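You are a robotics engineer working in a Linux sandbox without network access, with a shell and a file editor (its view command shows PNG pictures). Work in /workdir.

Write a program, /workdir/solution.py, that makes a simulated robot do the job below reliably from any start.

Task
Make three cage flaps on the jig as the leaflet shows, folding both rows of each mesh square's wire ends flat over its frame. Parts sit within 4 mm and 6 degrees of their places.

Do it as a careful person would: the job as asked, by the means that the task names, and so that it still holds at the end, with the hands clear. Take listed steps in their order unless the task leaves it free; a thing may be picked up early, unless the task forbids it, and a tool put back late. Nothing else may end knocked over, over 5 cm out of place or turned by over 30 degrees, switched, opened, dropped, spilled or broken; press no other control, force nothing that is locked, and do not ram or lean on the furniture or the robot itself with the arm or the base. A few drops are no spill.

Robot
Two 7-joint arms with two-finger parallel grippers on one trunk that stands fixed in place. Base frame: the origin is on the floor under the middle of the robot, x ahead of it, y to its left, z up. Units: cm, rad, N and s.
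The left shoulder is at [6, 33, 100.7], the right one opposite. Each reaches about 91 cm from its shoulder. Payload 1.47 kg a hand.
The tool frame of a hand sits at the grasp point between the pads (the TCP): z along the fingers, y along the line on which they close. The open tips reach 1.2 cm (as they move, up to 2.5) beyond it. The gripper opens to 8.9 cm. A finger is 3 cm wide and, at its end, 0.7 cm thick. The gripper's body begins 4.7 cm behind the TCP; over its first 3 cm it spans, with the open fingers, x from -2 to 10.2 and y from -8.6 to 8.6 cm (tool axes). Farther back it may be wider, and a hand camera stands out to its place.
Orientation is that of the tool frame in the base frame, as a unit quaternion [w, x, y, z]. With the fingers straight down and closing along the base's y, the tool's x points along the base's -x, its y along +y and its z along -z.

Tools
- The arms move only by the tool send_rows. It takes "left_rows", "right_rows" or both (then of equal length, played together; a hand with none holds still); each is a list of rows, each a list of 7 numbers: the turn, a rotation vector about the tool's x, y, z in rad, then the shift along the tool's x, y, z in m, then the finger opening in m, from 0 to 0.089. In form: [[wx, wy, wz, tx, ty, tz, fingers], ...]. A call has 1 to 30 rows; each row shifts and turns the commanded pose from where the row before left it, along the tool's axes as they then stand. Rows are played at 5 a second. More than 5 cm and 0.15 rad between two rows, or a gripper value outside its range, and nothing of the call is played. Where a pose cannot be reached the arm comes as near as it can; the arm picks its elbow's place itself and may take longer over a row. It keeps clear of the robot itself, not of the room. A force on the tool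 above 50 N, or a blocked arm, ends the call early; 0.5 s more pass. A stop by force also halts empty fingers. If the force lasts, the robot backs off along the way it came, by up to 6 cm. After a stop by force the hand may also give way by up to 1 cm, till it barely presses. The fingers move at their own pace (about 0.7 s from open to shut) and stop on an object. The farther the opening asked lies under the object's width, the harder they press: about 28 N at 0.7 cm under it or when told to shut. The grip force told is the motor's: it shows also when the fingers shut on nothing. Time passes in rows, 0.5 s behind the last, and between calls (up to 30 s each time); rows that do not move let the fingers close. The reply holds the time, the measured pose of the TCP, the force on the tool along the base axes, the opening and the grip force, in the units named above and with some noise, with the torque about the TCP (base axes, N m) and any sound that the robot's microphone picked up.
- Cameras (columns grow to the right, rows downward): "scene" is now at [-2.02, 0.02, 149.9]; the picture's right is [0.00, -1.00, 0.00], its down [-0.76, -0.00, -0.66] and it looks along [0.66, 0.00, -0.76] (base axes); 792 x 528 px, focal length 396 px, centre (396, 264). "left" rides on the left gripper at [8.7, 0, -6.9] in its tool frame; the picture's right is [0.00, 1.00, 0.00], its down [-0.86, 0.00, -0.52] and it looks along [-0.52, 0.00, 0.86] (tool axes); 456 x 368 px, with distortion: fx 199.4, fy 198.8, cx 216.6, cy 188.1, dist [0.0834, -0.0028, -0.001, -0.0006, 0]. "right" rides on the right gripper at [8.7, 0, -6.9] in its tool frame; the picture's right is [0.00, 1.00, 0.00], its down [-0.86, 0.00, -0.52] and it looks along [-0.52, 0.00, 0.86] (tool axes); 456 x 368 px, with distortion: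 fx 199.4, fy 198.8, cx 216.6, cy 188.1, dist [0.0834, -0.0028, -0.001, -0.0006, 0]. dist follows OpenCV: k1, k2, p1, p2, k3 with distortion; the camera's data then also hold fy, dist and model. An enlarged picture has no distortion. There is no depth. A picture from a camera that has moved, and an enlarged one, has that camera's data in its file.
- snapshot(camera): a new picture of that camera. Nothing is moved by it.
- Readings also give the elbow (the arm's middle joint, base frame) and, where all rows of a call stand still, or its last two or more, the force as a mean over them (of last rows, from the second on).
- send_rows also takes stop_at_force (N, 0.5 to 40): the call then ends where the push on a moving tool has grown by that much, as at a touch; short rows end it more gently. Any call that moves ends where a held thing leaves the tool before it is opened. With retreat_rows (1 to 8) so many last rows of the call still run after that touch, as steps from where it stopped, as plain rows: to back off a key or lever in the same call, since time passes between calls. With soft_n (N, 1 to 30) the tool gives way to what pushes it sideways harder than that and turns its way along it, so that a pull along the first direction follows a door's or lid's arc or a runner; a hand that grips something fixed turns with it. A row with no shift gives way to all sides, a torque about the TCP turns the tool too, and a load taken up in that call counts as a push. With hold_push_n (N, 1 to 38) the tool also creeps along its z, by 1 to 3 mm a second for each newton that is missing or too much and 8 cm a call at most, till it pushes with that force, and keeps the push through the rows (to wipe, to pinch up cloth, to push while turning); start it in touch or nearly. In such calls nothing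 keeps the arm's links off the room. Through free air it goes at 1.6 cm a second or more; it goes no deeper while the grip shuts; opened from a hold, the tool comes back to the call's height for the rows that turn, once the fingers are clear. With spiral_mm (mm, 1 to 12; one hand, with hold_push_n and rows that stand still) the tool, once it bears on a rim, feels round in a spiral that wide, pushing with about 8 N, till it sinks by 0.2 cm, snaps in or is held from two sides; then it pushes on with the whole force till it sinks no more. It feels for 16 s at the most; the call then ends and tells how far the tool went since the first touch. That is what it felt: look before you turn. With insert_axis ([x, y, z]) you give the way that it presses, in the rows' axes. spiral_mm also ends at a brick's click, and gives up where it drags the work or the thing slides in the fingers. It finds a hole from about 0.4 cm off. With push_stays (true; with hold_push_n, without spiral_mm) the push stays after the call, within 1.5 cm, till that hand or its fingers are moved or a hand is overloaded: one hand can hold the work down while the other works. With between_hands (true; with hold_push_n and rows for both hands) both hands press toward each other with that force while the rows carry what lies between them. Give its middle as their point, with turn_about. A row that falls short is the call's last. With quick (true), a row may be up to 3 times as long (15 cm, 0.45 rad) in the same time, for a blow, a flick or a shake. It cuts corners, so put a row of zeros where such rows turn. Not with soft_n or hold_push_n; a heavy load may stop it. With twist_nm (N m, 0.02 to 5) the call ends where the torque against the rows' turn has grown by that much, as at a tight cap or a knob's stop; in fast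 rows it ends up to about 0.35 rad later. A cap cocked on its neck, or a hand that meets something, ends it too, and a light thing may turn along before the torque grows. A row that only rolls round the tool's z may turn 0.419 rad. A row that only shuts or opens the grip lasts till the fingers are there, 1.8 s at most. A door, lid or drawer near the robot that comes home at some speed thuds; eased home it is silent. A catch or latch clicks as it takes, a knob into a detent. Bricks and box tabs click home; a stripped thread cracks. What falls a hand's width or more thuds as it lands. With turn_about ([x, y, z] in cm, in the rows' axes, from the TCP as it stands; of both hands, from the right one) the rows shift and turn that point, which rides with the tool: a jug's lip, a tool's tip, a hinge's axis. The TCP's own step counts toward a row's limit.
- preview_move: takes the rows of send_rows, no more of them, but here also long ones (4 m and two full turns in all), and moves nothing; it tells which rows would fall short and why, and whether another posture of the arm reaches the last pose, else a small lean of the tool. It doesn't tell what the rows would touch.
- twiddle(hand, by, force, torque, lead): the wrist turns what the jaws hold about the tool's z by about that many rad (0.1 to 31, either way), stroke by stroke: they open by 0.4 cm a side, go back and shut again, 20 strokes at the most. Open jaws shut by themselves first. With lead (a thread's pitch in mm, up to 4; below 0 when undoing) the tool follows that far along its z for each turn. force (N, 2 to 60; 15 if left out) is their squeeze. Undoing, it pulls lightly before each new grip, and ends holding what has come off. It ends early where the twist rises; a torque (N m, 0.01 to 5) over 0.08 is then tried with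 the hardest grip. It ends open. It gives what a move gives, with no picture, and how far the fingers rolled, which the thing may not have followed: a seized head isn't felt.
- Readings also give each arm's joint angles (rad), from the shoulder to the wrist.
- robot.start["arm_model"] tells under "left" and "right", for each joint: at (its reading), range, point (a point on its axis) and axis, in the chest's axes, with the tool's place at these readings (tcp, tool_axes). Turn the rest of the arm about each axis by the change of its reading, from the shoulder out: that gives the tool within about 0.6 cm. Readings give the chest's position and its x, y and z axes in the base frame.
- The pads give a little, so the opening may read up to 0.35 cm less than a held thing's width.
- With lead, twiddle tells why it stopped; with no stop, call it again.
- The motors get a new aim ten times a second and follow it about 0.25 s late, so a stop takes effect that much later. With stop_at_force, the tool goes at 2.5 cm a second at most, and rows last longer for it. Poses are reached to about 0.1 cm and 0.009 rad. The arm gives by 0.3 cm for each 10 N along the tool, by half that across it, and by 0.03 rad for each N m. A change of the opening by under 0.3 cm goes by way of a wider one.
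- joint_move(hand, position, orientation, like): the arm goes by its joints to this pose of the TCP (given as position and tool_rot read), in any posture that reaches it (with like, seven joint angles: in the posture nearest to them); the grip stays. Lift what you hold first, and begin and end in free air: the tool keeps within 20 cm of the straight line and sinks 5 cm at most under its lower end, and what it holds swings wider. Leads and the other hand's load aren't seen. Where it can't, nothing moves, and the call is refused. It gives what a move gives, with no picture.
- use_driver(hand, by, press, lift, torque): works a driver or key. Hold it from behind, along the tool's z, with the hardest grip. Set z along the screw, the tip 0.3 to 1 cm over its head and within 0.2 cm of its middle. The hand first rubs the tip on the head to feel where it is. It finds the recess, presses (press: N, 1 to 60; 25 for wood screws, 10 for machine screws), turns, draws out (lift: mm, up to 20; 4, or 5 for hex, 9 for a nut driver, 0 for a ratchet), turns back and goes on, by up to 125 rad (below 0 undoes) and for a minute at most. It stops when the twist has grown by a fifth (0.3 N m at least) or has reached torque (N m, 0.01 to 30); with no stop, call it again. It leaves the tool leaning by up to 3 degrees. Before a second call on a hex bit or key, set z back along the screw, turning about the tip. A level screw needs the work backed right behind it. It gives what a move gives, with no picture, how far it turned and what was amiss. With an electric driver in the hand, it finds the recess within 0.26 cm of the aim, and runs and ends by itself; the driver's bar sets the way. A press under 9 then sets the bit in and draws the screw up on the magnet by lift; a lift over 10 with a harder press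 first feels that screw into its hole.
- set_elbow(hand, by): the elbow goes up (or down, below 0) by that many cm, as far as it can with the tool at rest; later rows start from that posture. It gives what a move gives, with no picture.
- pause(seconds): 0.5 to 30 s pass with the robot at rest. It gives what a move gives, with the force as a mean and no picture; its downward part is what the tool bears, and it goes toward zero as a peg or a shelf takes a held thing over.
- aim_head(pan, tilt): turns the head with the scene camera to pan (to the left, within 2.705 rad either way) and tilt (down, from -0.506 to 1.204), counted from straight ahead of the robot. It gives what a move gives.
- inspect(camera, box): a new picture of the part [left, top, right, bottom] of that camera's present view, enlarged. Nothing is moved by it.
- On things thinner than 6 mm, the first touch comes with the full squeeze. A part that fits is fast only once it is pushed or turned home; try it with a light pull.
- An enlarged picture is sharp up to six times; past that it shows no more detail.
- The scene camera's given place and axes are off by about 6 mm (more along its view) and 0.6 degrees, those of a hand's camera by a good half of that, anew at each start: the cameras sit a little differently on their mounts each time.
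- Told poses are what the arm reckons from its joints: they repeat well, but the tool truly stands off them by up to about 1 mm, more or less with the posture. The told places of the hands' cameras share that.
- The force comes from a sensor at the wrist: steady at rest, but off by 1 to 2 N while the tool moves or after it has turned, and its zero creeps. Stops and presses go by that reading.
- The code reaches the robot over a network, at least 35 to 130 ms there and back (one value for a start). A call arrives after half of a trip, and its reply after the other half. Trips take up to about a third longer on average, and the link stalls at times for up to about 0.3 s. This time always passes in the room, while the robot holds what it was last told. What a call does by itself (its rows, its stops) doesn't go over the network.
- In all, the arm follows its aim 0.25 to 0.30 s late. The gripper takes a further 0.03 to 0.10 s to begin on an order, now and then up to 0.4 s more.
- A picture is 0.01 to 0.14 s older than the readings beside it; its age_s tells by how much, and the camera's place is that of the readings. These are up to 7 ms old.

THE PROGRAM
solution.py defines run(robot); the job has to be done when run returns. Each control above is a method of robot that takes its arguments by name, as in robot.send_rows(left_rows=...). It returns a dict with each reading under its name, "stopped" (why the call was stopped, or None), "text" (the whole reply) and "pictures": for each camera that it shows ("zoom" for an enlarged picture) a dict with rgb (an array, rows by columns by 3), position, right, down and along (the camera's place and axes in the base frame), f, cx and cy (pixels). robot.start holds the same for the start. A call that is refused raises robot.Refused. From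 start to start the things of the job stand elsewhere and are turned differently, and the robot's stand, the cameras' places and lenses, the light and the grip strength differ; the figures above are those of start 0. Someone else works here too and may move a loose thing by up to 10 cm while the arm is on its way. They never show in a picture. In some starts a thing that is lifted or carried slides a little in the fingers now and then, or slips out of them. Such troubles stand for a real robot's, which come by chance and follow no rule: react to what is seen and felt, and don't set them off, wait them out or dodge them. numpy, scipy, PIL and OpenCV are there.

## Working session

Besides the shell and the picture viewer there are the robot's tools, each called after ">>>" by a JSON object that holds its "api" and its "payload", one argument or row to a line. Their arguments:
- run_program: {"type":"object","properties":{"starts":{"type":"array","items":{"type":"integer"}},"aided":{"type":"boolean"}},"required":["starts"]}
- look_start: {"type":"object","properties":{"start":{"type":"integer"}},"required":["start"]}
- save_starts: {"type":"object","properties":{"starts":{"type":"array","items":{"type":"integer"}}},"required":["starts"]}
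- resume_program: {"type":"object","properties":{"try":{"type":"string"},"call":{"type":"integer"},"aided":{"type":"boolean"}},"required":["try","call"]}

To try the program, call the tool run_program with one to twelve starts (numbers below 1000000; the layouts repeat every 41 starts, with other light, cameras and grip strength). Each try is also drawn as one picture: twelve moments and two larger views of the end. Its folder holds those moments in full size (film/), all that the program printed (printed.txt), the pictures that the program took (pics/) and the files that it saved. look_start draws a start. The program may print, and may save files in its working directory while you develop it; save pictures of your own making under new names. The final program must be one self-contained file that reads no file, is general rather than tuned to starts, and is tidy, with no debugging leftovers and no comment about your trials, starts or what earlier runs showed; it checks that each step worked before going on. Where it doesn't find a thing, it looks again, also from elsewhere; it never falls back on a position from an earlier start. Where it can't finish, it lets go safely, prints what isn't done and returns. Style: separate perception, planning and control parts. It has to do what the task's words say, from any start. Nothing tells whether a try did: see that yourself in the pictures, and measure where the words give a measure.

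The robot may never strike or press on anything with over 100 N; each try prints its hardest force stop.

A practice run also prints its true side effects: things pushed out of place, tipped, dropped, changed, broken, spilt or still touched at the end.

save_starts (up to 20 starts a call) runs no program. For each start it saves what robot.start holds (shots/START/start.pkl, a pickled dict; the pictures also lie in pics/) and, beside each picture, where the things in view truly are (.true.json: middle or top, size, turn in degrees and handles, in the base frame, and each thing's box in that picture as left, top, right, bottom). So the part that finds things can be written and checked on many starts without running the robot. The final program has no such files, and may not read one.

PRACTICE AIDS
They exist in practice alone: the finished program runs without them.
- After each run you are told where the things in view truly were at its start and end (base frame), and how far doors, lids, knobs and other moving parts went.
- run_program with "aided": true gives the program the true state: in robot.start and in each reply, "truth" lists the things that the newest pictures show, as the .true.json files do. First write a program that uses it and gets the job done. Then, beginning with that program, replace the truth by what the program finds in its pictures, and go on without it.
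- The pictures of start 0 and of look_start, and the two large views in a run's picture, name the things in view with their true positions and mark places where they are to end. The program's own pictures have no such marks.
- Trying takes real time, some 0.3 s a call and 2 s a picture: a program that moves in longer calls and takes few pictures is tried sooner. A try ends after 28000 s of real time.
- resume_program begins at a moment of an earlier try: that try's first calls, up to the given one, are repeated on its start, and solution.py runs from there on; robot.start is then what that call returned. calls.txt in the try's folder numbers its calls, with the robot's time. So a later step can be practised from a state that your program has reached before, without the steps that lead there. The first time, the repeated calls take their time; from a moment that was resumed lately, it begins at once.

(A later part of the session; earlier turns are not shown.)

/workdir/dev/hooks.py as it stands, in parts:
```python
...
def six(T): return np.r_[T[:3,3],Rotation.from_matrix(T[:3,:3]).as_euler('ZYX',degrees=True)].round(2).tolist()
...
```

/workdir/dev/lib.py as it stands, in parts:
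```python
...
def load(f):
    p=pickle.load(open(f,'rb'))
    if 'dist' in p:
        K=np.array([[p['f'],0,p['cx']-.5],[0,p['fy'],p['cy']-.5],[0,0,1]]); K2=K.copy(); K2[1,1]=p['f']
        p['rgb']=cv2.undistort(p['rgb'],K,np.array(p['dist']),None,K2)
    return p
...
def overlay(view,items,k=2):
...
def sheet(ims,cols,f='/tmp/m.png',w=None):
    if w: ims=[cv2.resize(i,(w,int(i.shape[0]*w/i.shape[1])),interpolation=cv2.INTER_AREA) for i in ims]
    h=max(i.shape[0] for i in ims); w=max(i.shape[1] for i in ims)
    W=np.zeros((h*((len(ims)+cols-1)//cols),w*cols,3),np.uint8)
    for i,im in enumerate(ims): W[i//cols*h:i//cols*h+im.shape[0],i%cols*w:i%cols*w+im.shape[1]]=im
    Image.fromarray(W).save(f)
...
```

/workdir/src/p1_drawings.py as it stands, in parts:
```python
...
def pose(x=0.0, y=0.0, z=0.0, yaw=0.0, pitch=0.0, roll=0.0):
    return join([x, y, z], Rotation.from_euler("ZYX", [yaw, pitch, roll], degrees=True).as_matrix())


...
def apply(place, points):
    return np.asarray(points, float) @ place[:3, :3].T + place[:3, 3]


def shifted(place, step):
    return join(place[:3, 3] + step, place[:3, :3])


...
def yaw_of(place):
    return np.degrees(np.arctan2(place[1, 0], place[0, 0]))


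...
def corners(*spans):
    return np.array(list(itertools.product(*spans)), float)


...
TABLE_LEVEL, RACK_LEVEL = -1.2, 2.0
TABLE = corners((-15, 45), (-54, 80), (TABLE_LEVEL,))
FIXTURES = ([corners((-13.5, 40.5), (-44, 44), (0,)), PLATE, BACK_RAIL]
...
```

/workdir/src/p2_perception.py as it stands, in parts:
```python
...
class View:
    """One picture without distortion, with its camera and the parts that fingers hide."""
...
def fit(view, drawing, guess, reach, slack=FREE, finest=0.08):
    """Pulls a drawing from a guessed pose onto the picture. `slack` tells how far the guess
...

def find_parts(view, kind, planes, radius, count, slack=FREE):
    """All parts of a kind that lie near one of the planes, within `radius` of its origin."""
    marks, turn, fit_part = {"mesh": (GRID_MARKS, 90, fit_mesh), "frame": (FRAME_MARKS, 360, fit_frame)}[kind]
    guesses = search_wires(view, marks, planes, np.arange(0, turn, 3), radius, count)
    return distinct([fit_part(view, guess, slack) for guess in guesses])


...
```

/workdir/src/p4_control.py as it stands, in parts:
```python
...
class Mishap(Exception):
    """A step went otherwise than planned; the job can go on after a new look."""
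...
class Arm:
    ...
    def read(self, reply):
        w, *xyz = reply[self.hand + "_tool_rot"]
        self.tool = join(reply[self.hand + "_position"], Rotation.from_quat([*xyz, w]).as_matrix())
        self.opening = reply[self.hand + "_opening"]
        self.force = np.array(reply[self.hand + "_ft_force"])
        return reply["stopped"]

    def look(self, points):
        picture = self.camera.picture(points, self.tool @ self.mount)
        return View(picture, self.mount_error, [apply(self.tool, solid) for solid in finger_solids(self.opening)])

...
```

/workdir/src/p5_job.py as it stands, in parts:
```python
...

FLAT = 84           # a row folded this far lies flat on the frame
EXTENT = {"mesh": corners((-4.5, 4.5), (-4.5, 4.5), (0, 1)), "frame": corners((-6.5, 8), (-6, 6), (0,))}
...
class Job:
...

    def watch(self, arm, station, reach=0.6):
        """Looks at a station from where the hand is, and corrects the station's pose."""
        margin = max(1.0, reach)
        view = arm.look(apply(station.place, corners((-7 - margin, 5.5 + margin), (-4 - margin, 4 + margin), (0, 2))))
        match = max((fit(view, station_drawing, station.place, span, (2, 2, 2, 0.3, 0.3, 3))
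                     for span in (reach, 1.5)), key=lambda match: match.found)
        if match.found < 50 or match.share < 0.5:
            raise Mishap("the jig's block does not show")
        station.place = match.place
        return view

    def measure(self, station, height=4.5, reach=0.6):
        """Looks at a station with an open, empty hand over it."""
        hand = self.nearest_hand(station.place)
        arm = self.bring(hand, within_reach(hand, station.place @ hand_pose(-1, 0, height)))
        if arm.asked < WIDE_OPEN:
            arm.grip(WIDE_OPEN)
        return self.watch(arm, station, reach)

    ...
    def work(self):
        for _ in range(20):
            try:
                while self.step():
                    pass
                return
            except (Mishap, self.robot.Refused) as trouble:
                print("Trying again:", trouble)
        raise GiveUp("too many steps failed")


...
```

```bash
            if k in('send_rows','joint_move'):
                h=kw.get('hand') or ('left' if 'left_rows' in kw else 'right')
                L('   .',k[:4],h[0],len(kw.get(h+'_rows',[])),{a:b for a,b in kw.items() if a in('stop_at_force','hold_push_n')} or '',r[h+'_position'],'F',r[h+'_ft_force'],'o',r[h+'_opening'],r[h+'_grasp_force'],np.round(r[h+'_joint angles'],1).tolist(),(r['stopped'] or '')[:150])
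            return r
        return g
_vi=View.__init__
def _v(s,picture,mount_error=(0,0,0),screens=()):
    _vi(s,picture,mount_error,screens); _S['n']+=1
    pickle.dump(({k:v for k,v in picture.items() if k!='rgb'},mount_error,screens,_S['truth'],cv2.imencode('.png',picture['rgb'])[1]),open(f"v{_S['n']:03d}.pkl",'wb'))
View.__init__=_v
def _wrap(name,after):
    f=getattr(Job,name)
    def g(s,*a,**k):
        try: r=f(s,*a,**k)
        except Mishap as e:
            if not getattr(e,'told',0): L('MISHAP in',name,e); e.told=1
            raise
        after(s,r,*a); return r
    setattr(Job,name,g)
_g=lambda p:p and (p.hand,p.part.kind,six(p.part.place)[:4],'->',round(p.station.place[1,3],1),'w',p.grasp.width,six(p.grasp.taken@pose(roll=180)),round(p.cost,2))
_wrap('set_up',lambda s,r:L('bench',six(s.bench),[a.mount_error for a in s.arms.values()]))
_wrap('survey',lambda s,r:L('survey',_S['n'],[(p.kind,six(p.place)[:4]) for p in s.loose]))
_wrap('sweep',lambda s,r,*a:L('sweep',_S['n'],[six(p) for p in r],_near(a[1],18)))
_wrap('next_transfer',lambda s,r,*a:L('plan',_g(r)))
_wrap('line_up',lambda s,r,*a:L('lined',_g(r)))
_wrap('watch',lambda s,r,arm,st,*a:L(' watch',_S['n'],six(st.place)))
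_wrap('spot',lambda s,r,arm,p,*a:L(' spot',_S['n'],r,six(p.place),'inhand',six(inv(arm.tool@pose(roll=180))@p.place) if arm.loaded else '',_near(p.place[:3,3],6)))
_wrap('lay',lambda s,r,arm,p:L('LAID',p.part.kind,six(inv(p.station.place)@p.part.place)))
_wrap('check',lambda s,r,st:L('CHECK',_S['n'],r,[six(inv(st.place)@p.place) for p in st.parts.values()],_near(st.place[:3,3],6)))
_wrap('fold',lambda s,r,st:L('FOLDED'))
_wrap('step',lambda s,r:None)
_run=run
def run(robot):
    t=time.process_time(); _run(_Robot(robot)); L('cpu',time.process_time()-t)
E
cat > dev/build.sh <<'E'
#!/bin/bash
# build.sh [extra dev files]: solution.py = src + extras
cd /workdir; cat src/p*.py "$@" > solution.py; python3 -m py_compile solution.py
E
chmod +x dev/build.sh; bash dev/build.sh dev/hooks.py; python3 /tmp/t6.py | grep -o 'M .*F' | tail -4
cat > /tmp/t7.py <<'E'
exec(open('/workdir/dev/lib.py').read())
v=View(load('/workdir/runs/015_start10/s_right.pkl')); B=bench_true(10)@pose(-.2,-1.22,.44,-.58)
for u in ([1735-1280,0],[1915-1280,370]):
    d=v.rays(np.array([u])*792/640)[0]; print(apply(inv(B),v.origin+d*(74.44-v.origin[2])/d[2]))
for s in range(28):
    t=time.time(); j=Job.__new__(Job); j.bench=bench_true(s); j.stations=[Station(j.bench@d) for d in STATIONS]
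    j.loose=[Part('mesh',true_pose(t)) for t in LAY[s]['M']]+[Part('frame',true_pose(t)) for t in LAY[s]['F']]; o=[]
    for kind in ['mesh']*3+['frame']*3:
        p=j.next_transfer(kind)
        if p is None: o.append('NONE'); continue
        g=six(p.grasp.taken@pose(roll=180)); o.append(f"{p.hand[0]}{j.stations.index(p.station)} w{p.grasp.width:.0f} {-g[4]:.0f}/{g[5]:.0f} c{p.cost:.1f}")
        j.loose.remove(p.part); p.part.place=p.station.place@p.seat; p.station.parts[kind]=p.part
    print(s,' | '.join(o),round(time.time()-t,1))
E
python3 /tmp/t7.py
```

```text
M [ 0.07 -0.07 -0.01 -0.75 -0.04 -0.41] 0.96 [81, 51] [83.2, 47.6] F
M [-0.08  0.1  -0.01 -0.04 -0.11  0.21] 0.92 [None, 87] [102.7, 85.1] F
M [-0.01  0.09 -0.03 -0.02 -0.15  0.12] 0.94 [105, 90] [102.7, 90.3] F
M [-0.06 -0.09  0.01  0.28 -0.29  0.01] 0.96 [3, 3] [-0.0, -0.0] F
[ 35.614 -58.153  -1.2  ]
[ -9.843 -59.017  -1.2  ]
0 l0 w7 -0/-0 c0.2 | l1 w7 -0/-0 c1.2 | r2 w7 -0/-0 c0.0 | r0 w7 10/-0 c0.6 | l1 w7 -0/-0 c0.1 | r2 w7 -0/-0 c0.1 0.9
1 l0 w7 20/-0 c2.1 | l1 w7 -0/-0 c0.4 | r2 w7 -0/-0 c0.1 | r0 w7 -0/-0 c0.1 | l1 w7 -0/-0 c0.1 | r2 w7 -0/-0 c0.3 1.0
2 l0 w7 -0/-0 c0.8 | l1 w7 -0/-0 c1.2 | r2 w7 -0/-0 c0.0 | r0 w7 -0/-0 c0.4 | l1 w7 -0/-0 c0.1 | r2 w7 -0/-0 c0.1 0.9
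3 l0 w7 20/-0 c2.6 | l1 w7 -0/-0 c0.5 | r2 w0 -0/-0 c1.9 | r0 w7 -0/-0 c0.4 | l1 w7 -0/-0 c0.1 | r2 w7 -0/-0 c0.1 1.0
4 l0 w7 10/-0 c0.5 | l1 w7 -0/-0 c0.1 | r2 w7 -0/-0 c0.5 | r0 w7 -0/-0 c0.4 | l1 w7 -0/-0 c0.1 | r2 w7 -0/-0 c0.1 1.1
5 l0 w7 -0/-0 c1.6 | l1 w7 -0/-0 c0.4 | r2 w7 -0/-0 c0.4 | r0 w7 -0/-0 c0.4 | l1 w7 -0/-0 c0.1 | r2 w7 -0/-0 c0.1 1.2
6 l0 w7 10/-0 c1.1 | l1 w7 -0/-0 c0.4 | r2 w7 -0/-0 c0.1 | r0 w7 -0/-0 c0.1 | l1 w7 -0/-0 c0.1 | r2 w7 -0/-0 c0.1 1.1
7 r0 w0 -0/-0 c2.0 | r1 w0 -0/-0 c2.0 | r2 w7 -0/-0 c0.1 | r0 w7 -0/-0 c0.2 | r1 w7 -0/-0 c0.2 | r2 w7 45/-0 c3.6 0.8
8 l0 w7 20/-0 c2.6 | l1 w7 -0/-0 c0.1 | r2 w7 -0/-0 c0.2 | r0 w7 -0/-0 c0.1 | l1 w7 -0/-0 c0.1 | r2 w7 -0/-0 c0.1 1.0
9 r0 w7 -0/-0 c0.0 | l1 w7 10/-0 c0.6 | r2 w7 30/-0 c1.2 | r0 w7 -0/-0 c0.1 | l1 w7 -0/-0 c0.1 | r2 w7 -0/-0 c0.3 1.1
10 l0 w7 -0/-0 c0.4 | l1 w7 -0/-0 c1.2 | r2 w7 -0/-0 c0.2 | r0 w7 -0/-0 c0.4 | l1 w7 -0/-0 c0.1 | r2 w7 -0/-0 c0.1 1.0
11 r0 w0 -0/-0 c2.0 | r1 w7 -0/-0 c0.2 | r2 w7 10/-0 c1.0 | r0 w7 -0/-0 c0.2 | r1 w7 -0/-0 c0.2 | r2 w7 45/-0 c3.6 0.8
12 l0 w7 -0/-0 c0.6 | l1 w7 -0/-0 c1.2 | r2 w7 10/-0 c1.0 | r0 w7 10/-0 c0.6 | l1 w7 -0/-0 c0.1 | r2 w7 -0/-0 c0.1 0.9
13 l0 w0 -0/-0 c1.5 | l1 w0 -0/-0 c2.0 | r2 w7 -0/-0 c0.4 | r0 w7 -0/-0 c0.4 | l1 w7 -0/-0 c0.1 | r2 w7 -0/-0 c0.1 1.1
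14 l0 w7 -0/-0 c0.5 | l1 w7 -0/-0 c1.2 | r2 w7 -0/-0 c0.9 | r0 w7 -0/-0 c0.4 | l1 w7 -0/-0 c0.1 | r2 w7 -0/-0 c0.1 1.0
15 l0 w0 10/-0 c3.4 | l1 w7 -0/-0 c0.0 | r2 w7 -0/-0 c0.5 | r0 w7 -0/-0 c0.4 | l1 w7 -0/-0 c0.1 | r2 w7 -0/-0 c0.1 1.1
16 l0 w0 10/-0 c2.8 | l1 w0 -0/-0 c3.1 | r2 w7 -0/-0 c0.0 | r0 w7 -0/-0 c0.1 | l1 w7 -0/-0 c0.1 | r2 w7 -0/-0 c0.3 0.9
17 l0 w7 20/-0 c0.9 | l1 w0 10/-0 c2.0 | r2 w7 -0/-0 c0.0 | r0 w7 -0/-0 c0.1 | l1 w7 -0/-0 c0.1 | r2 w7 -0/-0 c0.3 0.9
18 l0 w7 -0/-0 c0.0 | l1 w7 -0/-0 c1.2 | r2 w7 -0/-0 c0.1 | r0 w7 10/-0 c0.6 | l1 w7 -0/-0 c0.1 | r2 w7 -0/-0 c0.1 0.9
19 l0 w7 -0/-0 c0.4 | l1 w7 -0/-0 c1.2 | r2 w0 -0/-0 c2.0 | r0 w7 -0/-0 c0.4 | l1 w7 -0/-0 c0.1 | r2 w7 -0/-0 c0.1 0.9
20 l0 w0 20/-0 c2.4 | l1 w7 -0/-0 c0.1 | r2 w7 -0/-0 c0.1 | r0 w7 -0/-0 c0.1 | l1 w7 -0/-0 c0.1 | r2 w7 -0/-0 c0.1 0.9
21 l0 w7 -0/-0 c0.4 | l1 w7 -0/-0 c0.1 | r2 w7 -0/-0 c0.1 | r0 w7 -0/-0 c0.4 | l1 w7 -0/-0 c0.1 | r2 w7 -0/-0 c0.1 0.9
22 l0 w7 20/-0 c2.3 | l1 w7 -0/-0 c0.2 | r2 w7 -0/-0 c0.3 | r0 w7 -0/-0 c0.1 | l1 w7 -0/-0 c0.1 | r2 w7 -0/-0 c0.3 1.1
23 l0 w7 -0/-0 c0.7 | l1 w7 -0/-0 c1.2 | r2 w0 -0/-0 c2.0 | r0 w7 -0/-0 c0.4 | l1 w7 -0/-0 c0.1 | r2 w7 -0/-0 c0.1 1.0
24 l0 w7 -0/-0 c0.8 | l1 w7 -0/-0 c1.2 | r2 w7 -0/-0 c0.9 | r0 w7 -0/-0 c0.4 | l1 w7 -0/-0 c0.1 | r2 w7 -0/-0 c0.1 1.0
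25 l0 w7 10/-0 c0.6 | l1 w7 -0/-0 c1.0 | r2 w7 -0/-0 c0.0 | r0 w7 -0/-0 c0.1 | l1 w7 -0/-0 c0.1 | r2 w7 -0/-0 c0.1 1.0
26 l0 w0 -0/-0 c1.9 | l1 w0 -0/-0 c2.7 | r2 w7 -0/-0 c0.4 | r0 w7 10/-0 c0.6 | l1 w7 -0/-0 c0.1 | r2 w7 -0/-0 c0.1 1.1
27 l0 w0 10/-0 c2.0 | l1 w7 -0/-0 c0.2 | r2 w7 -0/-0 c0.0 | r0 w7 -0/-0 c0.1 | l1 w7 -0/-0 c0.1 | r2 w7 -0/-0 c0.1 0.9
```

```bash
cd /workdir; sed -i 's/(-54, 80)/(-56.5, 80)/' src/p1_drawings.py; bash dev/build.sh dev/hooks.py
```

```text
(no output)
```

>>> {"api": "run_program", "payload": {
  "starts": [4],
  "aided": true
}}

```text
start 4: the program ran to its end; ended at 161 s after 170 calls; force stops 0; side effects: none; picture: runs/016_start4/film.png
truly, at the start (base frame, cm): pronged mesh square middle [58.6, 30.9, 75.4], turned -64.0 degrees; bent flap frame middle [79.1, 37.3, 77.3], turned -90.0 degrees; pronged mesh square middle [74.5, 26.2, 75.4], turned 100.0 degrees; bent flap frame middle [79.1, -25.7, 77.3], turned -90.0 degrees; pronged mesh square middle [54.3, -36.5, 75.4], turned 5.0 degrees; bent flap frame middle [79.1, -37.4, 77.3], turned -90.0 degrees; flap jig middle [68.5, 0.7, 77.1], turned -90.0 degrees
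truly, at the end (base frame, cm): pronged mesh square middle [58.6, 30.9, 75.4], turned -64.0 degrees; bent flap frame middle [79.1, 37.3, 77.3], turned -90.0 degrees; pronged mesh square middle [74.5, 26.2, 75.4], turned 100.0 degrees; bent flap frame middle [79.1, -25.7, 77.3], turned -90.0 degrees; pronged mesh square middle [54.3, -36.5, 75.4], turned 5.0 degrees; bent flap frame middle [79.1, -37.4, 77.3], turned -90.0 degrees
truly, parts that move: row of wire ends turns from -30 (shut) to 105 (open) degrees: 0 at the start, 0 to 0 on the way, 0 at the end; row of wire ends turns from -30 (shut) to 105 (open) degrees: 0 at the start, 0 to 0 on the way, 0 at the end; row of wire ends turns from -30 (shut) to 105 (open) degrees: -0 at the start, -0 to -0 on the way, -0 at the end
Trying again: the jig's block does not show
Trying again: the jig's block does not show
Trying again: the jig's block does not show
Trying again: the jig's block does not show
Trying again: the jig's block does not show
Trying again: the jig's block does not show
Trying again: the jig's block does not show
Trying again: the jig's block does not show
Trying again: the jig's block does not show
Trying again: the jig's block does not show
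Trying again: the jig's block does not show
Trying again: the jig's block does not show
Trying again: the jig's block does not show
Trying again: the jig's block does not show
Trying again: the jig's block does not show
Trying again: the jig's block does not show
Trying again: the jig's block does not show
Trying again: the jig's block does not show
Trying again: the jig's block does not show
Trying again: the jig's block does not show
Not finished: too many steps failed
```

```bash
cd /workdir; grep -v '   \. ' $(ls -d runs/*_start4 | tail -1)/log.txt | cut -c1-230 | head -60
```

```text
[16 18] MISHAP in watch the jig's block does not show
[24 26] MISHAP in watch the jig's block does not show
[32 33] MISHAP in watch the jig's block does not show
[40 40] MISHAP in watch the jig's block does not show
[48 48] MISHAP in watch the jig's block does not show
[56 55] MISHAP in watch the jig's block does not show
[64 62] MISHAP in watch the jig's block does not show
[72 70] MISHAP in watch the jig's block does not show
[80 77] MISHAP in watch the jig's block does not show
[88 84] MISHAP in watch the jig's block does not show
[96 92] MISHAP in watch the jig's block does not show
[104 99] MISHAP in watch the jig's block does not show
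[112 106] MISHAP in watch the jig's block does not show
[120 113] MISHAP in watch the jig's block does not show
[128 121] MISHAP in watch the jig's block does not show
[136 130] MISHAP in watch the jig's block does not show
[144 137] MISHAP in watch the jig's block does not show
[152 144] MISHAP in watch the jig's block does not show
[160 151] MISHAP in watch the jig's block does not show
[168 158] MISHAP in watch the jig's block does not show
[170 161] cpu 13.233735437
```

```bash
cd /workdir; cat >> dev/lib.py <<'E'
def vload(run,n):
    d=sorted(glob.glob(f'/workdir/runs/*{run}'))[-1]
    p,e,sc,tr,png=pickle.load(open(f'{d}/v{n:03d}.pkl','rb')); p['rgb']=cv2.imdecode(png,1); v=View(p,e,sc); v.truth=tr; return v
E
cat > dev/v.py <<'E'
exec(open('/workdir/dev/lib.py').read())
# usage: v.py cols width run:n,n,n run:n ...
ims=[]
for a in sys.argv[3:]:
    run,ns=a.split(':')
    for n in ns.split(','):
        im=overlay(vload(run,int(n)),[]); cv2.putText(im,f'{run}:{n}',(12,36),0,1,(255,255,0),2); ims.append(im)
sheet(ims,int(sys.argv[1]),w=int(sys.argv[2]))
E
python3 dev/v.py 4 450 016_start4:1,2,3,4; head -12 runs/016_start4/log.txt
```

```text
[5 6]    . join l 0  [31.99, 33.0, 117.74] F [0.6, 1.4, 0.6] o 8.87 0.1 [0.0, -0.6, -0.0, 2.0, -0.0, 1.8, 0.0] 
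[6 9]    . join r 0  [32.02, -33.02, 117.66] F [0.7, 0.1, 0.9] o 8.87 0.0 [0.0, -0.6, -0.0, 2.0, -0.0, 1.8, 0.0] 
[10 12]    . join l 0  [59.25, 28.08, 86.07] F [1.1, 1.0, 1.0] o 8.87 0.0 [-0.5, 0.2, 0.6, 2.3, -0.5, 0.2, 0.5] 
[11 14]    . send l 2  [59.26, 28.09, 86.09] F [1.1, 1.1, 1.2] o 6.01 0.0 [-0.5, 0.2, 0.6, 2.3, -0.5, 0.2, 0.5] 
[13 16]    . join l 0  [62.26, 11.64, 86.13] F [0.9, 1.5, 0.7] o 6.01 0.0 [0.5, 0.5, -0.2, 1.6, 0.1, 1.0, 0.3] 
[14 17]    . send l 2  [62.16, 11.57, 84.09] F [0.6, 1.4, 0.8] o 6.01 0.1 [0.5, 0.6, -0.1, 1.6, 0.1, 0.9, 0.3] 
[15 18]    . send l 2  [62.19, 11.59, 84.11] F [0.7, 1.5, 0.9] o 8.87 0.0 [0.5, 0.6, -0.1, 1.6, 0.1, 0.9, 0.3] 
[16 18] MISHAP in watch the jig's block does not show
[17 20]    . send l 2  [62.2, 11.56, 86.15] F [0.7, 1.3, 0.8] o 8.87 0.0 [0.5, 0.5, -0.1, 1.6, 0.1, 1.0, 0.3] 
[18 22]    . join l 0  [31.97, 33.02, 117.71] F [0.8, 1.2, 1.1] o 8.87 0.0 [0.0, -0.6, -0.0, 2.0, -0.0, 1.8, 0.0] 
[22 25]    . join l 0  [62.24, 11.6, 86.08] F [0.7, 1.2, 0.9] o 8.87 0.2 [0.5, 0.6, -0.2, 1.6, 0.1, 1.0, 0.3] 
[23 26]    . send l 2  [62.18, 11.61, 84.05] F [0.5, 1.3, 0.9] o 8.87 0.0 [0.5, 0.6, -0.1, 1.6, 0.1, 0.9, 0.3] 
```

View /tmp/m.png

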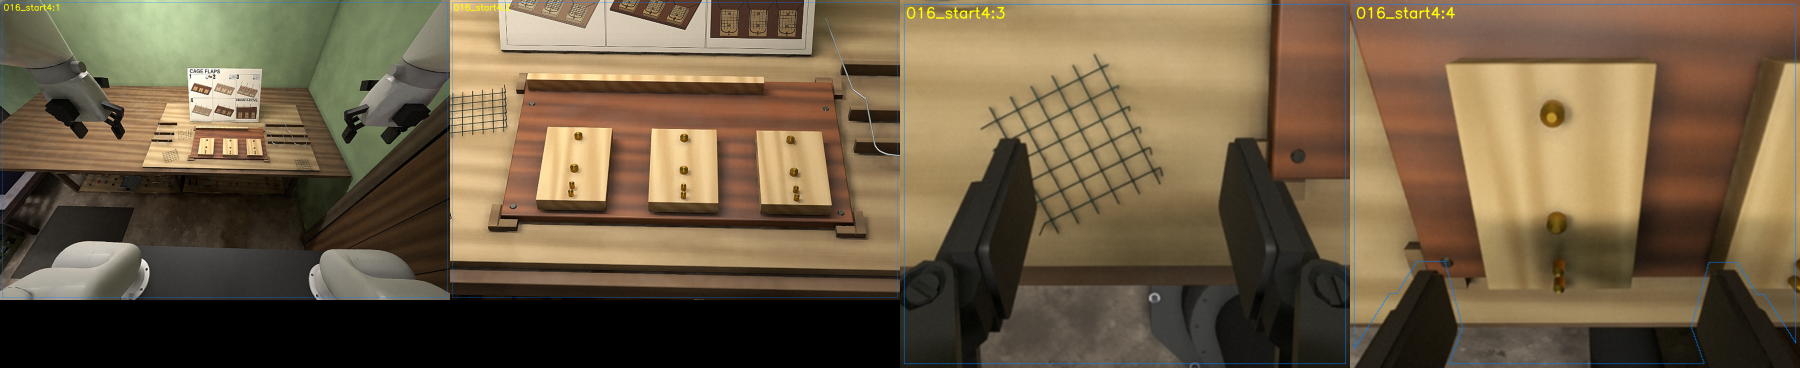

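```bash
cd /workdir; python3 - <<'E'
s=open('src/p2_perception.py').read()
s=s.replace('''def find_parts(''','''def fit_station(view, guess):
    """Fits one block of the jig; if the guess is not close, from a ring of places around it too."""
    slack = (2, 2, 2, 0.3, 0.3, 3)
    best = fit(view, station_drawing, guess, 0.6, slack)
    if best.share < 0.7:
        around = np.linspace(-3, 3, 6)
        best = max([best] + [fit(view, station_drawing, shifted(guess, step), 0.9, slack)
                             for step in corners(around, around, [0])], key=lambda match: match.found)
    return best if best.found >= 50 and best.share >= 0.55 else None


def find_parts(''')
open('src/p2_perception.py','w').write(s)
s=open('src/p5_job.py').read()
i=s.index("    def watch("); j=s.index("        station.place = match.place")
s=s[:i]+'''    def watch(self, arm, station, margin=1.0):
        """Looks at a station from where the hand is, and corrects the station's pose."""
        view = arm.look(apply(station.place, corners((-7 - margin, 5.5 + margin), (-4 - margin, 4 + margin), (0, 2))))
        match = fit_station(view, pose(*station.place[:3, 3], yaw_of(station.place)))
        if match is None:
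            raise Mishap("the jig's block does not show")
'''+s[j:]
s=s.replace("height=4.5, reach=0.6","height=4.5, margin=1.0").replace("self.watch(arm, station, reach)","self.watch(arm, station, margin)")
s=s.replace("for _ in range(20):","for _ in range(MOST_MISHAPS):").replace("FLAT = 84 ","MOST_MISHAPS = 25\nFLAT = 84 ")
open('src/p5_job.py','w').write(s)
E
echo "MOST_MISHAPS=6" > dev/few.py; bash dev/build.sh dev/hooks.py dev/few.py
python3 -c "
exec(open('/workdir/dev/lib.py').read())
m=fit_station(vload('016_start4',4),pose(63.2,11.6,78.1)); print(six(m.place),m.share)"
```

```text
[64.97 12.53 78.25  0.21  0.17 -0.08] 0.8636363636363636
```

>>> {"api": "run_program", "payload": {
  "starts": [4],
  "aided": true
}}

```text
start 4: the program ran to its end; ended at 247 s after 198 calls; force stops 0; side effects: none; picture: runs/017_start4/film.png
truly, at the start (base frame, cm): pronged mesh square middle [58.6, 30.9, 75.4], turned -64.0 degrees; bent flap frame middle [79.1, 37.3, 77.3], turned -90.0 degrees; pronged mesh square middle [74.5, 26.2, 75.4], turned 100.0 degrees; bent flap frame middle [79.1, -25.7, 77.3], turned -90.0 degrees; pronged mesh square middle [54.3, -36.5, 75.4], turned 5.0 degrees; bent flap frame middle [79.1, -37.4, 77.3], turned -90.0 degrees; flap jig middle [68.5, 0.7, 77.1], turned -90.0 degrees
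truly, at the end (base frame, cm): pronged mesh square middle [65.1, 12.6, 78.4], turned -90.0 degrees; bent flap frame middle [79.1, 37.3, 77.3], turned -90.0 degrees; pronged mesh square middle [65.1, 0.1, 78.4], turned 91.0 degrees; bent flap frame middle [79.1, -25.7, 77.3], turned -90.0 degrees; pronged mesh square middle [65.1, -12.5, 78.4], turned 90.0 degrees; bent flap frame middle [72.1, 0.5, 78.5], turned -89.0 degrees
truly, parts that move: row of wire ends turns from -30 (shut) to 105 (open) degrees: 0 at the start, 0 to 0 on the way, 0 at the end; row of wire ends turns from -30 (shut) to 105 (open) degrees: 0 at the start, 0 to 0 on the way, 0 at the end; row of wire ends turns from -30 (shut) to 105 (open) degrees: -0 at the start, -0 to -0 on the way, -0 at the end; row of wire ends turns from -30 (shut) to 105 (open) degrees: -0 at the start, -0 to -0 on the way, -0 at the end; row of wire ends turns from -30 (shut) to 105 (open) degrees: 0 at the start, 0 to 0 on the way, -0 at the end; row of wire ends turns from -30 (shut) to 105 (open) degrees: -0 at the start, -0 to -0 on the way, -0 at the end; row of wire ends turns from -30 (shut) to 105 (open) degrees: 0 at the start, 0 to 0 on the way, 0 at the end; row of wire ends turns from -30 (shut) to 105 (open) degrees: 0 at the start, 0 to 0 on the way, 0 at the end
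Trying again: the frame did not drop into its place
Trying again: the frame is not in the hand
Trying again: the frame is not in the hand
Trying again: the frame is not in the hand
Trying again: the frame is not in the hand
Trying again: the frame is not in the hand
Not finished: too many steps failed
```

```bash
cd /workdir; grep -v '   \. \|watch' $(ls -d runs/*_start4 | tail -1)/log.txt | cut -c1-210 | head -90
```

```text
[25 30] bench [65.01, 0.06, 75.2, -0.02, 0.0, 0.0] [array([ 0.01, -0.05, -0.12]), array([ 0.05, -0.17,  0.23])]
[32 34] survey 10 [('mesh', [58.49, 30.95, 75.2, 26.28]), ('mesh', [74.29, 26.18, 75.2, 10.0]), ('frame', [71.87, 36.99, 77.31, -0.25]), ('mesh', [54.32, -36.62, 75.2, 94.72]), ('frame', [72.05, -37.79, 77.31, 
[32 34] plan ('left', 'mesh', [74.29, 26.18, 75.2, 10.0], '->', np.float64(0.1), 'w', 7.35, [-0.3, 0.0, 2.13, -0.0, -10.0, -0.0], np.float64(0.49))
[35 40]  spot 11 True [74.49, 26.26, 75.16, 10.3, -0.02, -0.09] inhand  square[74.5, 26.2, 75.4]190.0,0 row-0.0 row0.0
[37 42]  spot 12 True [74.49, 26.26, 75.13, 10.27, 0.12, -0.1] inhand  square[74.5, 26.2, 75.4]190.0,0 row-0.0 row0.0
[37 42] lined ('left', 'mesh', [74.49, 26.26, 75.13, 10.27], '->', np.float64(0.1), 'w', 7.35, [-0.3, 0.0, 2.13, -0.0, -10.0, -0.0], np.float64(0.49))
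[42 48]  spot 13 True [74.49, 26.26, 80.74, 10.54, -0.09, -0.13] inhand [-0.14, 0.04, -2.14, 0.19, 9.69, 0.09] square[74.5, 26.2, 81.1]190.0,0 row0.0 row0.0
[44 52]  spot 14 True [65.08, 0.02, 80.78, -0.1, 0.08, -0.01] inhand [-0.11, 0.06, -2.13, 0.15, 9.72, 0.22] square[65.1, -0.1, 81.1]180.0,0 row0.0 row0.0
[46 53]  spot 15 True [64.98, 0.05, 79.33, -0.05, 0.02, -0.1] inhand [-0.16, -0.01, -2.12, 0.19, 9.77, 0.02] square[65.0, 0.0, 79.6]180.0,0 row0.0 row0.0
[50 58]  spot 16 True [65.06, 0.1, 78.12, 0.32, 0.1, -0.06] inhand  square[65.1, 0.1, 78.4]180.0,0 row0.0 row0.0
[50 58] LAID mesh [0.02, 0.06, -0.05, 0.11, 0.01, -0.05]
[50 58] plan ('left', 'mesh', [58.49, 30.95, 75.2, 26.28], '->', np.float64(12.6), 'w', 7.35, [0.0, 0.0, 1.89, 0.0, 0.0, -0.0], np.float64(0.08))
[55 64]  spot 17 True [58.58, 30.91, 75.13, 26.58, 0.27, -0.03] inhand  square[58.6, 30.9, 75.4]26.0,0 row-0.0 row0.0
[57 65]  spot 18 True [58.58, 30.93, 75.09, 26.58, 0.19, 0.02] inhand  square[58.6, 30.9, 75.4]26.0,0 row-0.0 row0.0
[57 65] lined ('left', 'mesh', [58.58, 30.93, 75.09, 26.58], '->', np.float64(12.6), 'w', 7.35, [0.0, 0.0, 1.89, 0.0, 0.0, -0.0], np.float64(0.08))
[62 71]  spot 19 True [58.66, 30.95, 80.79, 26.82, 0.16, 0.11] inhand [0.07, 0.03, -1.9, -0.0, -0.07, 0.05] square[58.6, 30.9, 81.1]27.0,0 row-0.0 row0.0
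[64 74]  spot 20 True [65.01, 12.47, 80.82, 0.14, 0.15, 0.13] inhand [0.02, 0.04, -1.89, 0.03, -0.08, 0.02] square[65.0, 12.4, 81.1]0.0,0 row-0.0 row0.0
[66 76]  spot 21 True [65.04, 12.63, 79.36, 0.17, -0.37, 0.19] inhand [0.03, 0.05, -1.86, -0.06, -0.14, 0.07] square[65.0, 12.6, 79.7]0.0,0 row-0.0 row0.0
[70 80]  spot 22 True [65.01, 12.58, 78.11, 0.41, 0.03, -0.09] inhand  square[65.0, 12.5, 78.4]0.0,0 row-0.0 row0.0
[70 80] LAID mesh [-0.03, 0.02, -0.06, 0.18, -0.08, -0.11]
[70 80] plan ('right', 'mesh', [54.32, -36.62, 75.2, 94.72], '->', np.float64(-12.4), 'w', 7.35, [-0.0, -0.0, 1.89, 180.0, 0.0, -0.0], np.float64(0.48))
[75 88]  spot 23 True [54.42, -36.45, 75.16, 94.5, -0.52, -0.31] inhand  square[54.3, -36.5, 75.4]95.0,0 row-0.0 row0.0
[77 89]  spot 24 True [54.38, -36.48, 75.17, 94.43, -0.19, -0.29] inhand  square[54.3, -36.5, 75.4]95.0,0 row-0.0 row0.0
[77 89] lined ('right', 'mesh', [54.38, -36.48, 75.17, 94.43], '->', np.float64(-12.4), 'w', 7.35, [-0.0, -0.0, 1.89, 180.0, 0.0, -0.0], np.float64(0.48))
[82 95]  spot 25 True [54.31, -36.47, 80.88, 94.27, -0.06, -0.46] inhand [0.08, 0.07, -1.78, 179.81, -0.07, -0.29] square[54.2, -36.4, 81.1]95.0,0 row-0.0 row-0.0
[84 99]  spot 26 True [64.94, -12.43, 80.8, 179.85, 0.17, -0.07] inhand [0.04, -0.0, -1.78, 179.85, -0.06, -0.19] square[64.9, -12.4, 81.0]180.0,0 row-0.0 row-0.0
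[86 100]  spot 27 True [64.99, -12.47, 79.28, 179.8, -0.46, -0.04] inhand [0.06, 0.01, -1.79, 179.92, -0.11, -0.15] square[65.0, -12.5, 79.5]180.0,1 row-0.0 row-0.0
[90 105]  spot 28 True [65.06, -12.54, 78.16, 179.8, -0.06, -0.33] inhand  square[65.1, -12.6, 78.4]180.0,0 row-0.0 row-0.0
[90 105] LAID mesh [0.02, -0.08, -0.03, 179.98, 0.06, -0.1]
[90 105] plan ('right', 'frame', [72.05, -37.79, 77.31, 0.33], '->', np.float64(0.0), 'w', 6.88, [-0.25, 0.0, 1.42, 0.0, 0.0, -0.0], np.float64(0.44))
[95 110]  spot 29 True [71.98, -37.64, 77.39, -0.3, -0.04, 0.6] inhand  frame[71.94, -37.68, 77.3]0.0,0
[97 112]  spot 30 True [71.98, -37.66, 77.35, -0.32, 0.01, 0.64] inhand  frame[71.94, -37.68, 77.3]0.0,0
[97 112] lined ('right', 'frame', [71.98, -37.66, 77.35, -0.32], '->', np.float64(0.0), 'w', 6.88, [-0.25, 0.0, 1.42, 0.0, 0.0, -0.0], np.float64(0.44))
[102 117]  spot 31 True [71.93, -37.66, 80.86, -0.43, -0.01, 0.52] inhand [0.28, 0.02, -1.43, -0.09, 0.1, -0.17] frame[71.84, -37.68, 80.8]0.0,0
[105 124]  spot 32 True [65.08, -0.07, 80.82, -0.15, 0.12, 0.46] inhand [0.29, 0.02, -1.46, -0.15, 0.12, 0.0] square[65.1, 0.1, 78.4]180.0,0 frame[65.04, -0.08, 80.8]0.0,0 row0.0 row0.0
[107 125]  spot 33 True [65.03, 0.0, 80.04, 0.33, 0.06, -0.25] inhand [0.27, 0.03, -1.43, -0.01, 0.17, -0.25] square[65.1, 0.1, 78.4]180.0,0 frame[64.95, -0.1, 80.0]1.0,1 row0.0 row0.0
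[110 128]  spot 34 True [65.04, -0.07, 79.22, 0.86, -1.49, -9.65] inhand  square[65.1, 0.1, 78.4]180.0,0 frame[64.95, -0.1, 79.3]1.0,10 row0.0 row0.0
[110 128] MISHAP in lay the frame did not drop into its place
[115 133] sweep 35 [[64.96, -0.04, 79.23, 1.04, -1.26, -8.83]] square[65.0, 12.6, 78.4]0.0,0 square[65.1, 0.1, 78.4]180.0,0 square[65.1, -12.5, 78.4]180.0,0 frame[64.95, -0.1, 79.3]1.0,10 row-0.0 row0.0 row-0.0
[115 133] plan ('left', 'frame', [64.96, -0.04, 79.23, 1.04], '->', np.float64(12.6), 'w', 0.22, [6.86, 4.91, 2.21, 8.0, -10.0, -0.0], np.float64(5.93))
[120 143]  spot 36 True [65.09, -0.06, 79.17, 1.24, -1.47, -10.19] inhand  square[65.1, 0.1, 78.4]180.0,0 frame[64.95, -0.1, 79.3]1.0,10 row0.0 row0.0
[122 144]  spot 37 True [65.09, -0.05, 79.15, 1.27, -1.57, -9.92] inhand  square[65.1, 0.1, 78.4]180.0,0 frame[64.95, -0.1, 79.3]1.0,10 row0.0 row0.0
[122 144] lined ('left', 'frame', [65.09, -0.05, 79.15, 1.27], '->', np.float64(12.6), 'w', 0.22, [6.86, 4.91, 2.21, 8.0, -10.0, -0.0], np.float64(5.93))
[127 150]  spot 38 False [65.0, -0.04, 81.52, 1.32, -1.43, -9.72] inhand [-7.75, -3.9, -0.88, -8.12, 9.9, -1.41] square[65.1, 0.1, 78.4]180.0,0 frame[64.95, -0.0, 81.7]1.0,10 row0.0 row0.0
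[127 150] MISHAP in lay the frame is not in the hand
[133 158] sweep 39 [[64.99, -0.03, 79.16, 1.38, -1.03, -8.96]] square[65.0, 12.6, 78.4]0.0,0 square[65.1, 0.1, 78.4]180.0,0 square[65.1, -12.5, 78.4]180.0,0 frame[64.95, -0.1, 79.3]1.0,10 row0.0 row0.0 row-0.0 
[133 158] plan ('left', 'frame', [64.99, -0.03, 79.16, 1.38], '->', np.float64(12.6), 'w', 0.22, [6.86, 4.91, 2.21, 8.0, -10.0, -0.0], np.float64(5.93))
[136 164]  spot 40 True [65.07, -0.03, 79.19, 1.42, -1.47, -10.21] inhand  square[65.1, 0.1, 78.4]180.0,0 frame[64.95, -0.1, 79.3]1.0,10 row0.0 row0.0
[138 165]  spot 41 True [65.06, -0.06, 79.14, 1.41, -1.57, -9.92] inhand  square[65.1, 0.1, 78.4]180.0,0 frame[64.95, -0.1, 79.3]1.0,10 row0.0 row0.0
[138 165] lined ('left', 'frame', [65.06, -0.06, 79.14, 1.41], '->', np.float64(12.6), 'w', 0.22, [6.86, 4.91, 2.21, 8.0, -10.0, -0.0], np.float64(5.93))
[143 171]  spot 42 False [65.13, 0.06, 81.5, 1.43, -1.44, -9.96] inhand [-7.75, -3.9, -0.88, -8.12, 9.9, -1.41] square[65.1, 0.1, 78.4]180.0,0 frame[65.05, -0.0, 81.7]1.0,10 row0.0 row0.0
[143 171] MISHAP in lay the frame is not in the hand
[149 179] sweep 43 [[65.11, -0.01, 79.13, 1.54, -1.17, -9.12]] square[65.0, 12.6, 78.4]0.0,0 square[65.1, 0.1, 78.4]180.0,0 square[65.1, -12.5, 78.4]180.0,0 frame[65.05, -0.0, 79.3]1.0,10 row0.0 row-0.0 row-0.0
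[149 179] plan ('left', 'frame', [65.11, -0.01, 79.13, 1.54], '->', np.float64(12.6), 'w', 0.22, [6.86, 4.91, 2.21, 8.0, -10.0, -0.0], np.float64(5.93))
[152 185]  spot 44 True [65.17, 0.01, 79.21, 1.59, -1.51, -10.07] inhand  square[65.1, 0.1, 78.4]180.0,0 frame[65.05, -0.0, 79.3]1.0,10 row0.0 row0.0
[154 186]  spot 45 True [65.17, -0.01, 79.16, 1.58, -1.65, -9.77] inhand  square[65.1, 0.1, 78.4]180.0,0 frame[65.05, -0.0, 79.3]1.0,10 row0.0 row0.0
[154 186] lined ('left', 'frame', [65.17, -0.01, 79.16, 1.58], '->', np.float64(12.6), 'w', 0.22, [6.86, 4.91, 2.21, 8.0, -10.0, -0.0], np.float64(5.93))
[159 192]  spot 46 False [65.16, 0.07, 81.47, 1.57, -1.77, -9.95] inhand [-7.75, -3.9, -0.88, -8.12, 9.9, -1.41] square[65.1, 0.1, 78.4]180.0,0 frame[64.95, 0.1, 81.7]1.0,10 row0.0 row0.0
[159 192] MISHAP in lay the frame is not in the hand
[165 200] sweep 47 [[65.03, 0.13, 78.52, 0.83, -0.46, -0.48]] square[65.0, 12.6, 78.4]0.0,0 square[65.1, 0.0, 78.4]180.0,0 square[65.1, -12.5, 78.4]180.0,0 frame[64.95, -0.0, 78.5]1.0,0 row0.0 row-0.0 row-0.0 r
[165 200] plan ('left', 'frame', [65.03, 0.13, 78.52, 0.83], '->', np.float64(0.1), 'w', 0.22, [6.46, 4.85, 2.35, 8.0, -20.0, -0.0], np.float64(6.41))
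[168 206]  spot 48 True [65.1, 0.1, 78.46, 0.91, -0.07, -0.21] inhand  square[65.1, 0.0, 78.4]180.0,0 frame[64.95, -0.0, 78.5]1.0,0 row0.0 row0.0
[170 207]  spot 49 True [65.11, 0.1, 78.4, 1.0, -1.07, 0.25] inhand  square[65.1, 0.0, 78.4]180.0,0 frame[64.95, -0.0, 78.5]1.0,0 row0.0 row0.0
[170 207] lined ('left', 'frame', [65.11, 0.1, 78.4, 1.0], '->', np.float64(0.1), 'w', 0.22, [6.46, 4.85, 2.35, 8.0, -20.0, -0.0], np.float64(6.41))
[175 213]  spot 50 False [65.11, 0.19, 80.86, 0.8, -0.9, 0.37] inhand [-7.45, -3.9, 0.2, -8.5, 19.8, -2.9] square[65.1, 0.1, 78.4]181.0,0 frame[64.95, 0.1, 80.9]1.0,0 row0.0 row0.0
[175 213] MISHAP in lay the frame is not in the hand
[181 221] sweep 51 [[65.01, 0.18, 78.54, 0.87, -0.56, -0.75]] square[65.1, 12.6, 78.4]0.0,0 square[65.1, 0.1, 78.4]181.0,0 square[65.1, -12.5, 78.4]180.0,0 frame[64.95, 0.1, 78.5]1.0,0 row0.0 row-0.0 row-0.0 ro
[181 221] plan ('left', 'frame', [65.01, 0.18, 78.54, 0.87], '->', np.float64(0.1), 'w', 0.22, [6.46, 4.85, 2.35, 8.0, -20.0, -0.0], np.float64(6.41))
[184 227]  spot 52 True [65.05, 0.15, 78.46, 0.95, -0.08, -0.15] inhand  square[65.1, 0.1, 78.4]181.0,0 frame[64.95, 0.1, 78.5]1.0,0 row0.0 row0.0
[186 228]  spot 53 True [65.07, 0.15, 78.4, 1.01, -1.1, 0.49] inhand  square[65.1, 0.1, 78.4]181.0,0 frame[64.95, 0.1, 78.5]1.0,0 row0.0 row0.0
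[186 228] lined ('left', 'frame', [65.07, 0.15, 78.4, 1.01], '->', np.float64(0.1), 'w', 0.22, [6.46, 4.85, 2.35, 8.0, -20.0, -0.0], np.float64(6.41))
[191 234]  spot 54 False [65.0, 0.19, 80.93, 0.77, -1.02, 0.27] inhand [-7.45, -3.9, 0.2, -8.5, 19.8, -2.9] square[65.1, 0.1, 78.4]181.0,0 frame[64.95, 0.1, 81.0]1.0,0 row0.0 row0.0
[191 234] MISHAP in lay the frame is not in the hand
[197 241] sweep 55 [[64.99, 0.2, 78.56, 0.79, -0.6, -0.62]] square[65.1, 12.6, 78.4]0.0,0 square[65.1, 0.1, 78.4]181.0,0 square[65.1, -12.5, 78.4]180.0,0 frame[64.95, 0.1, 78.5]1.0,0 row-0.0 row-0.0 row-0.0 row
[198 247] cpu 29.109393602999997
```

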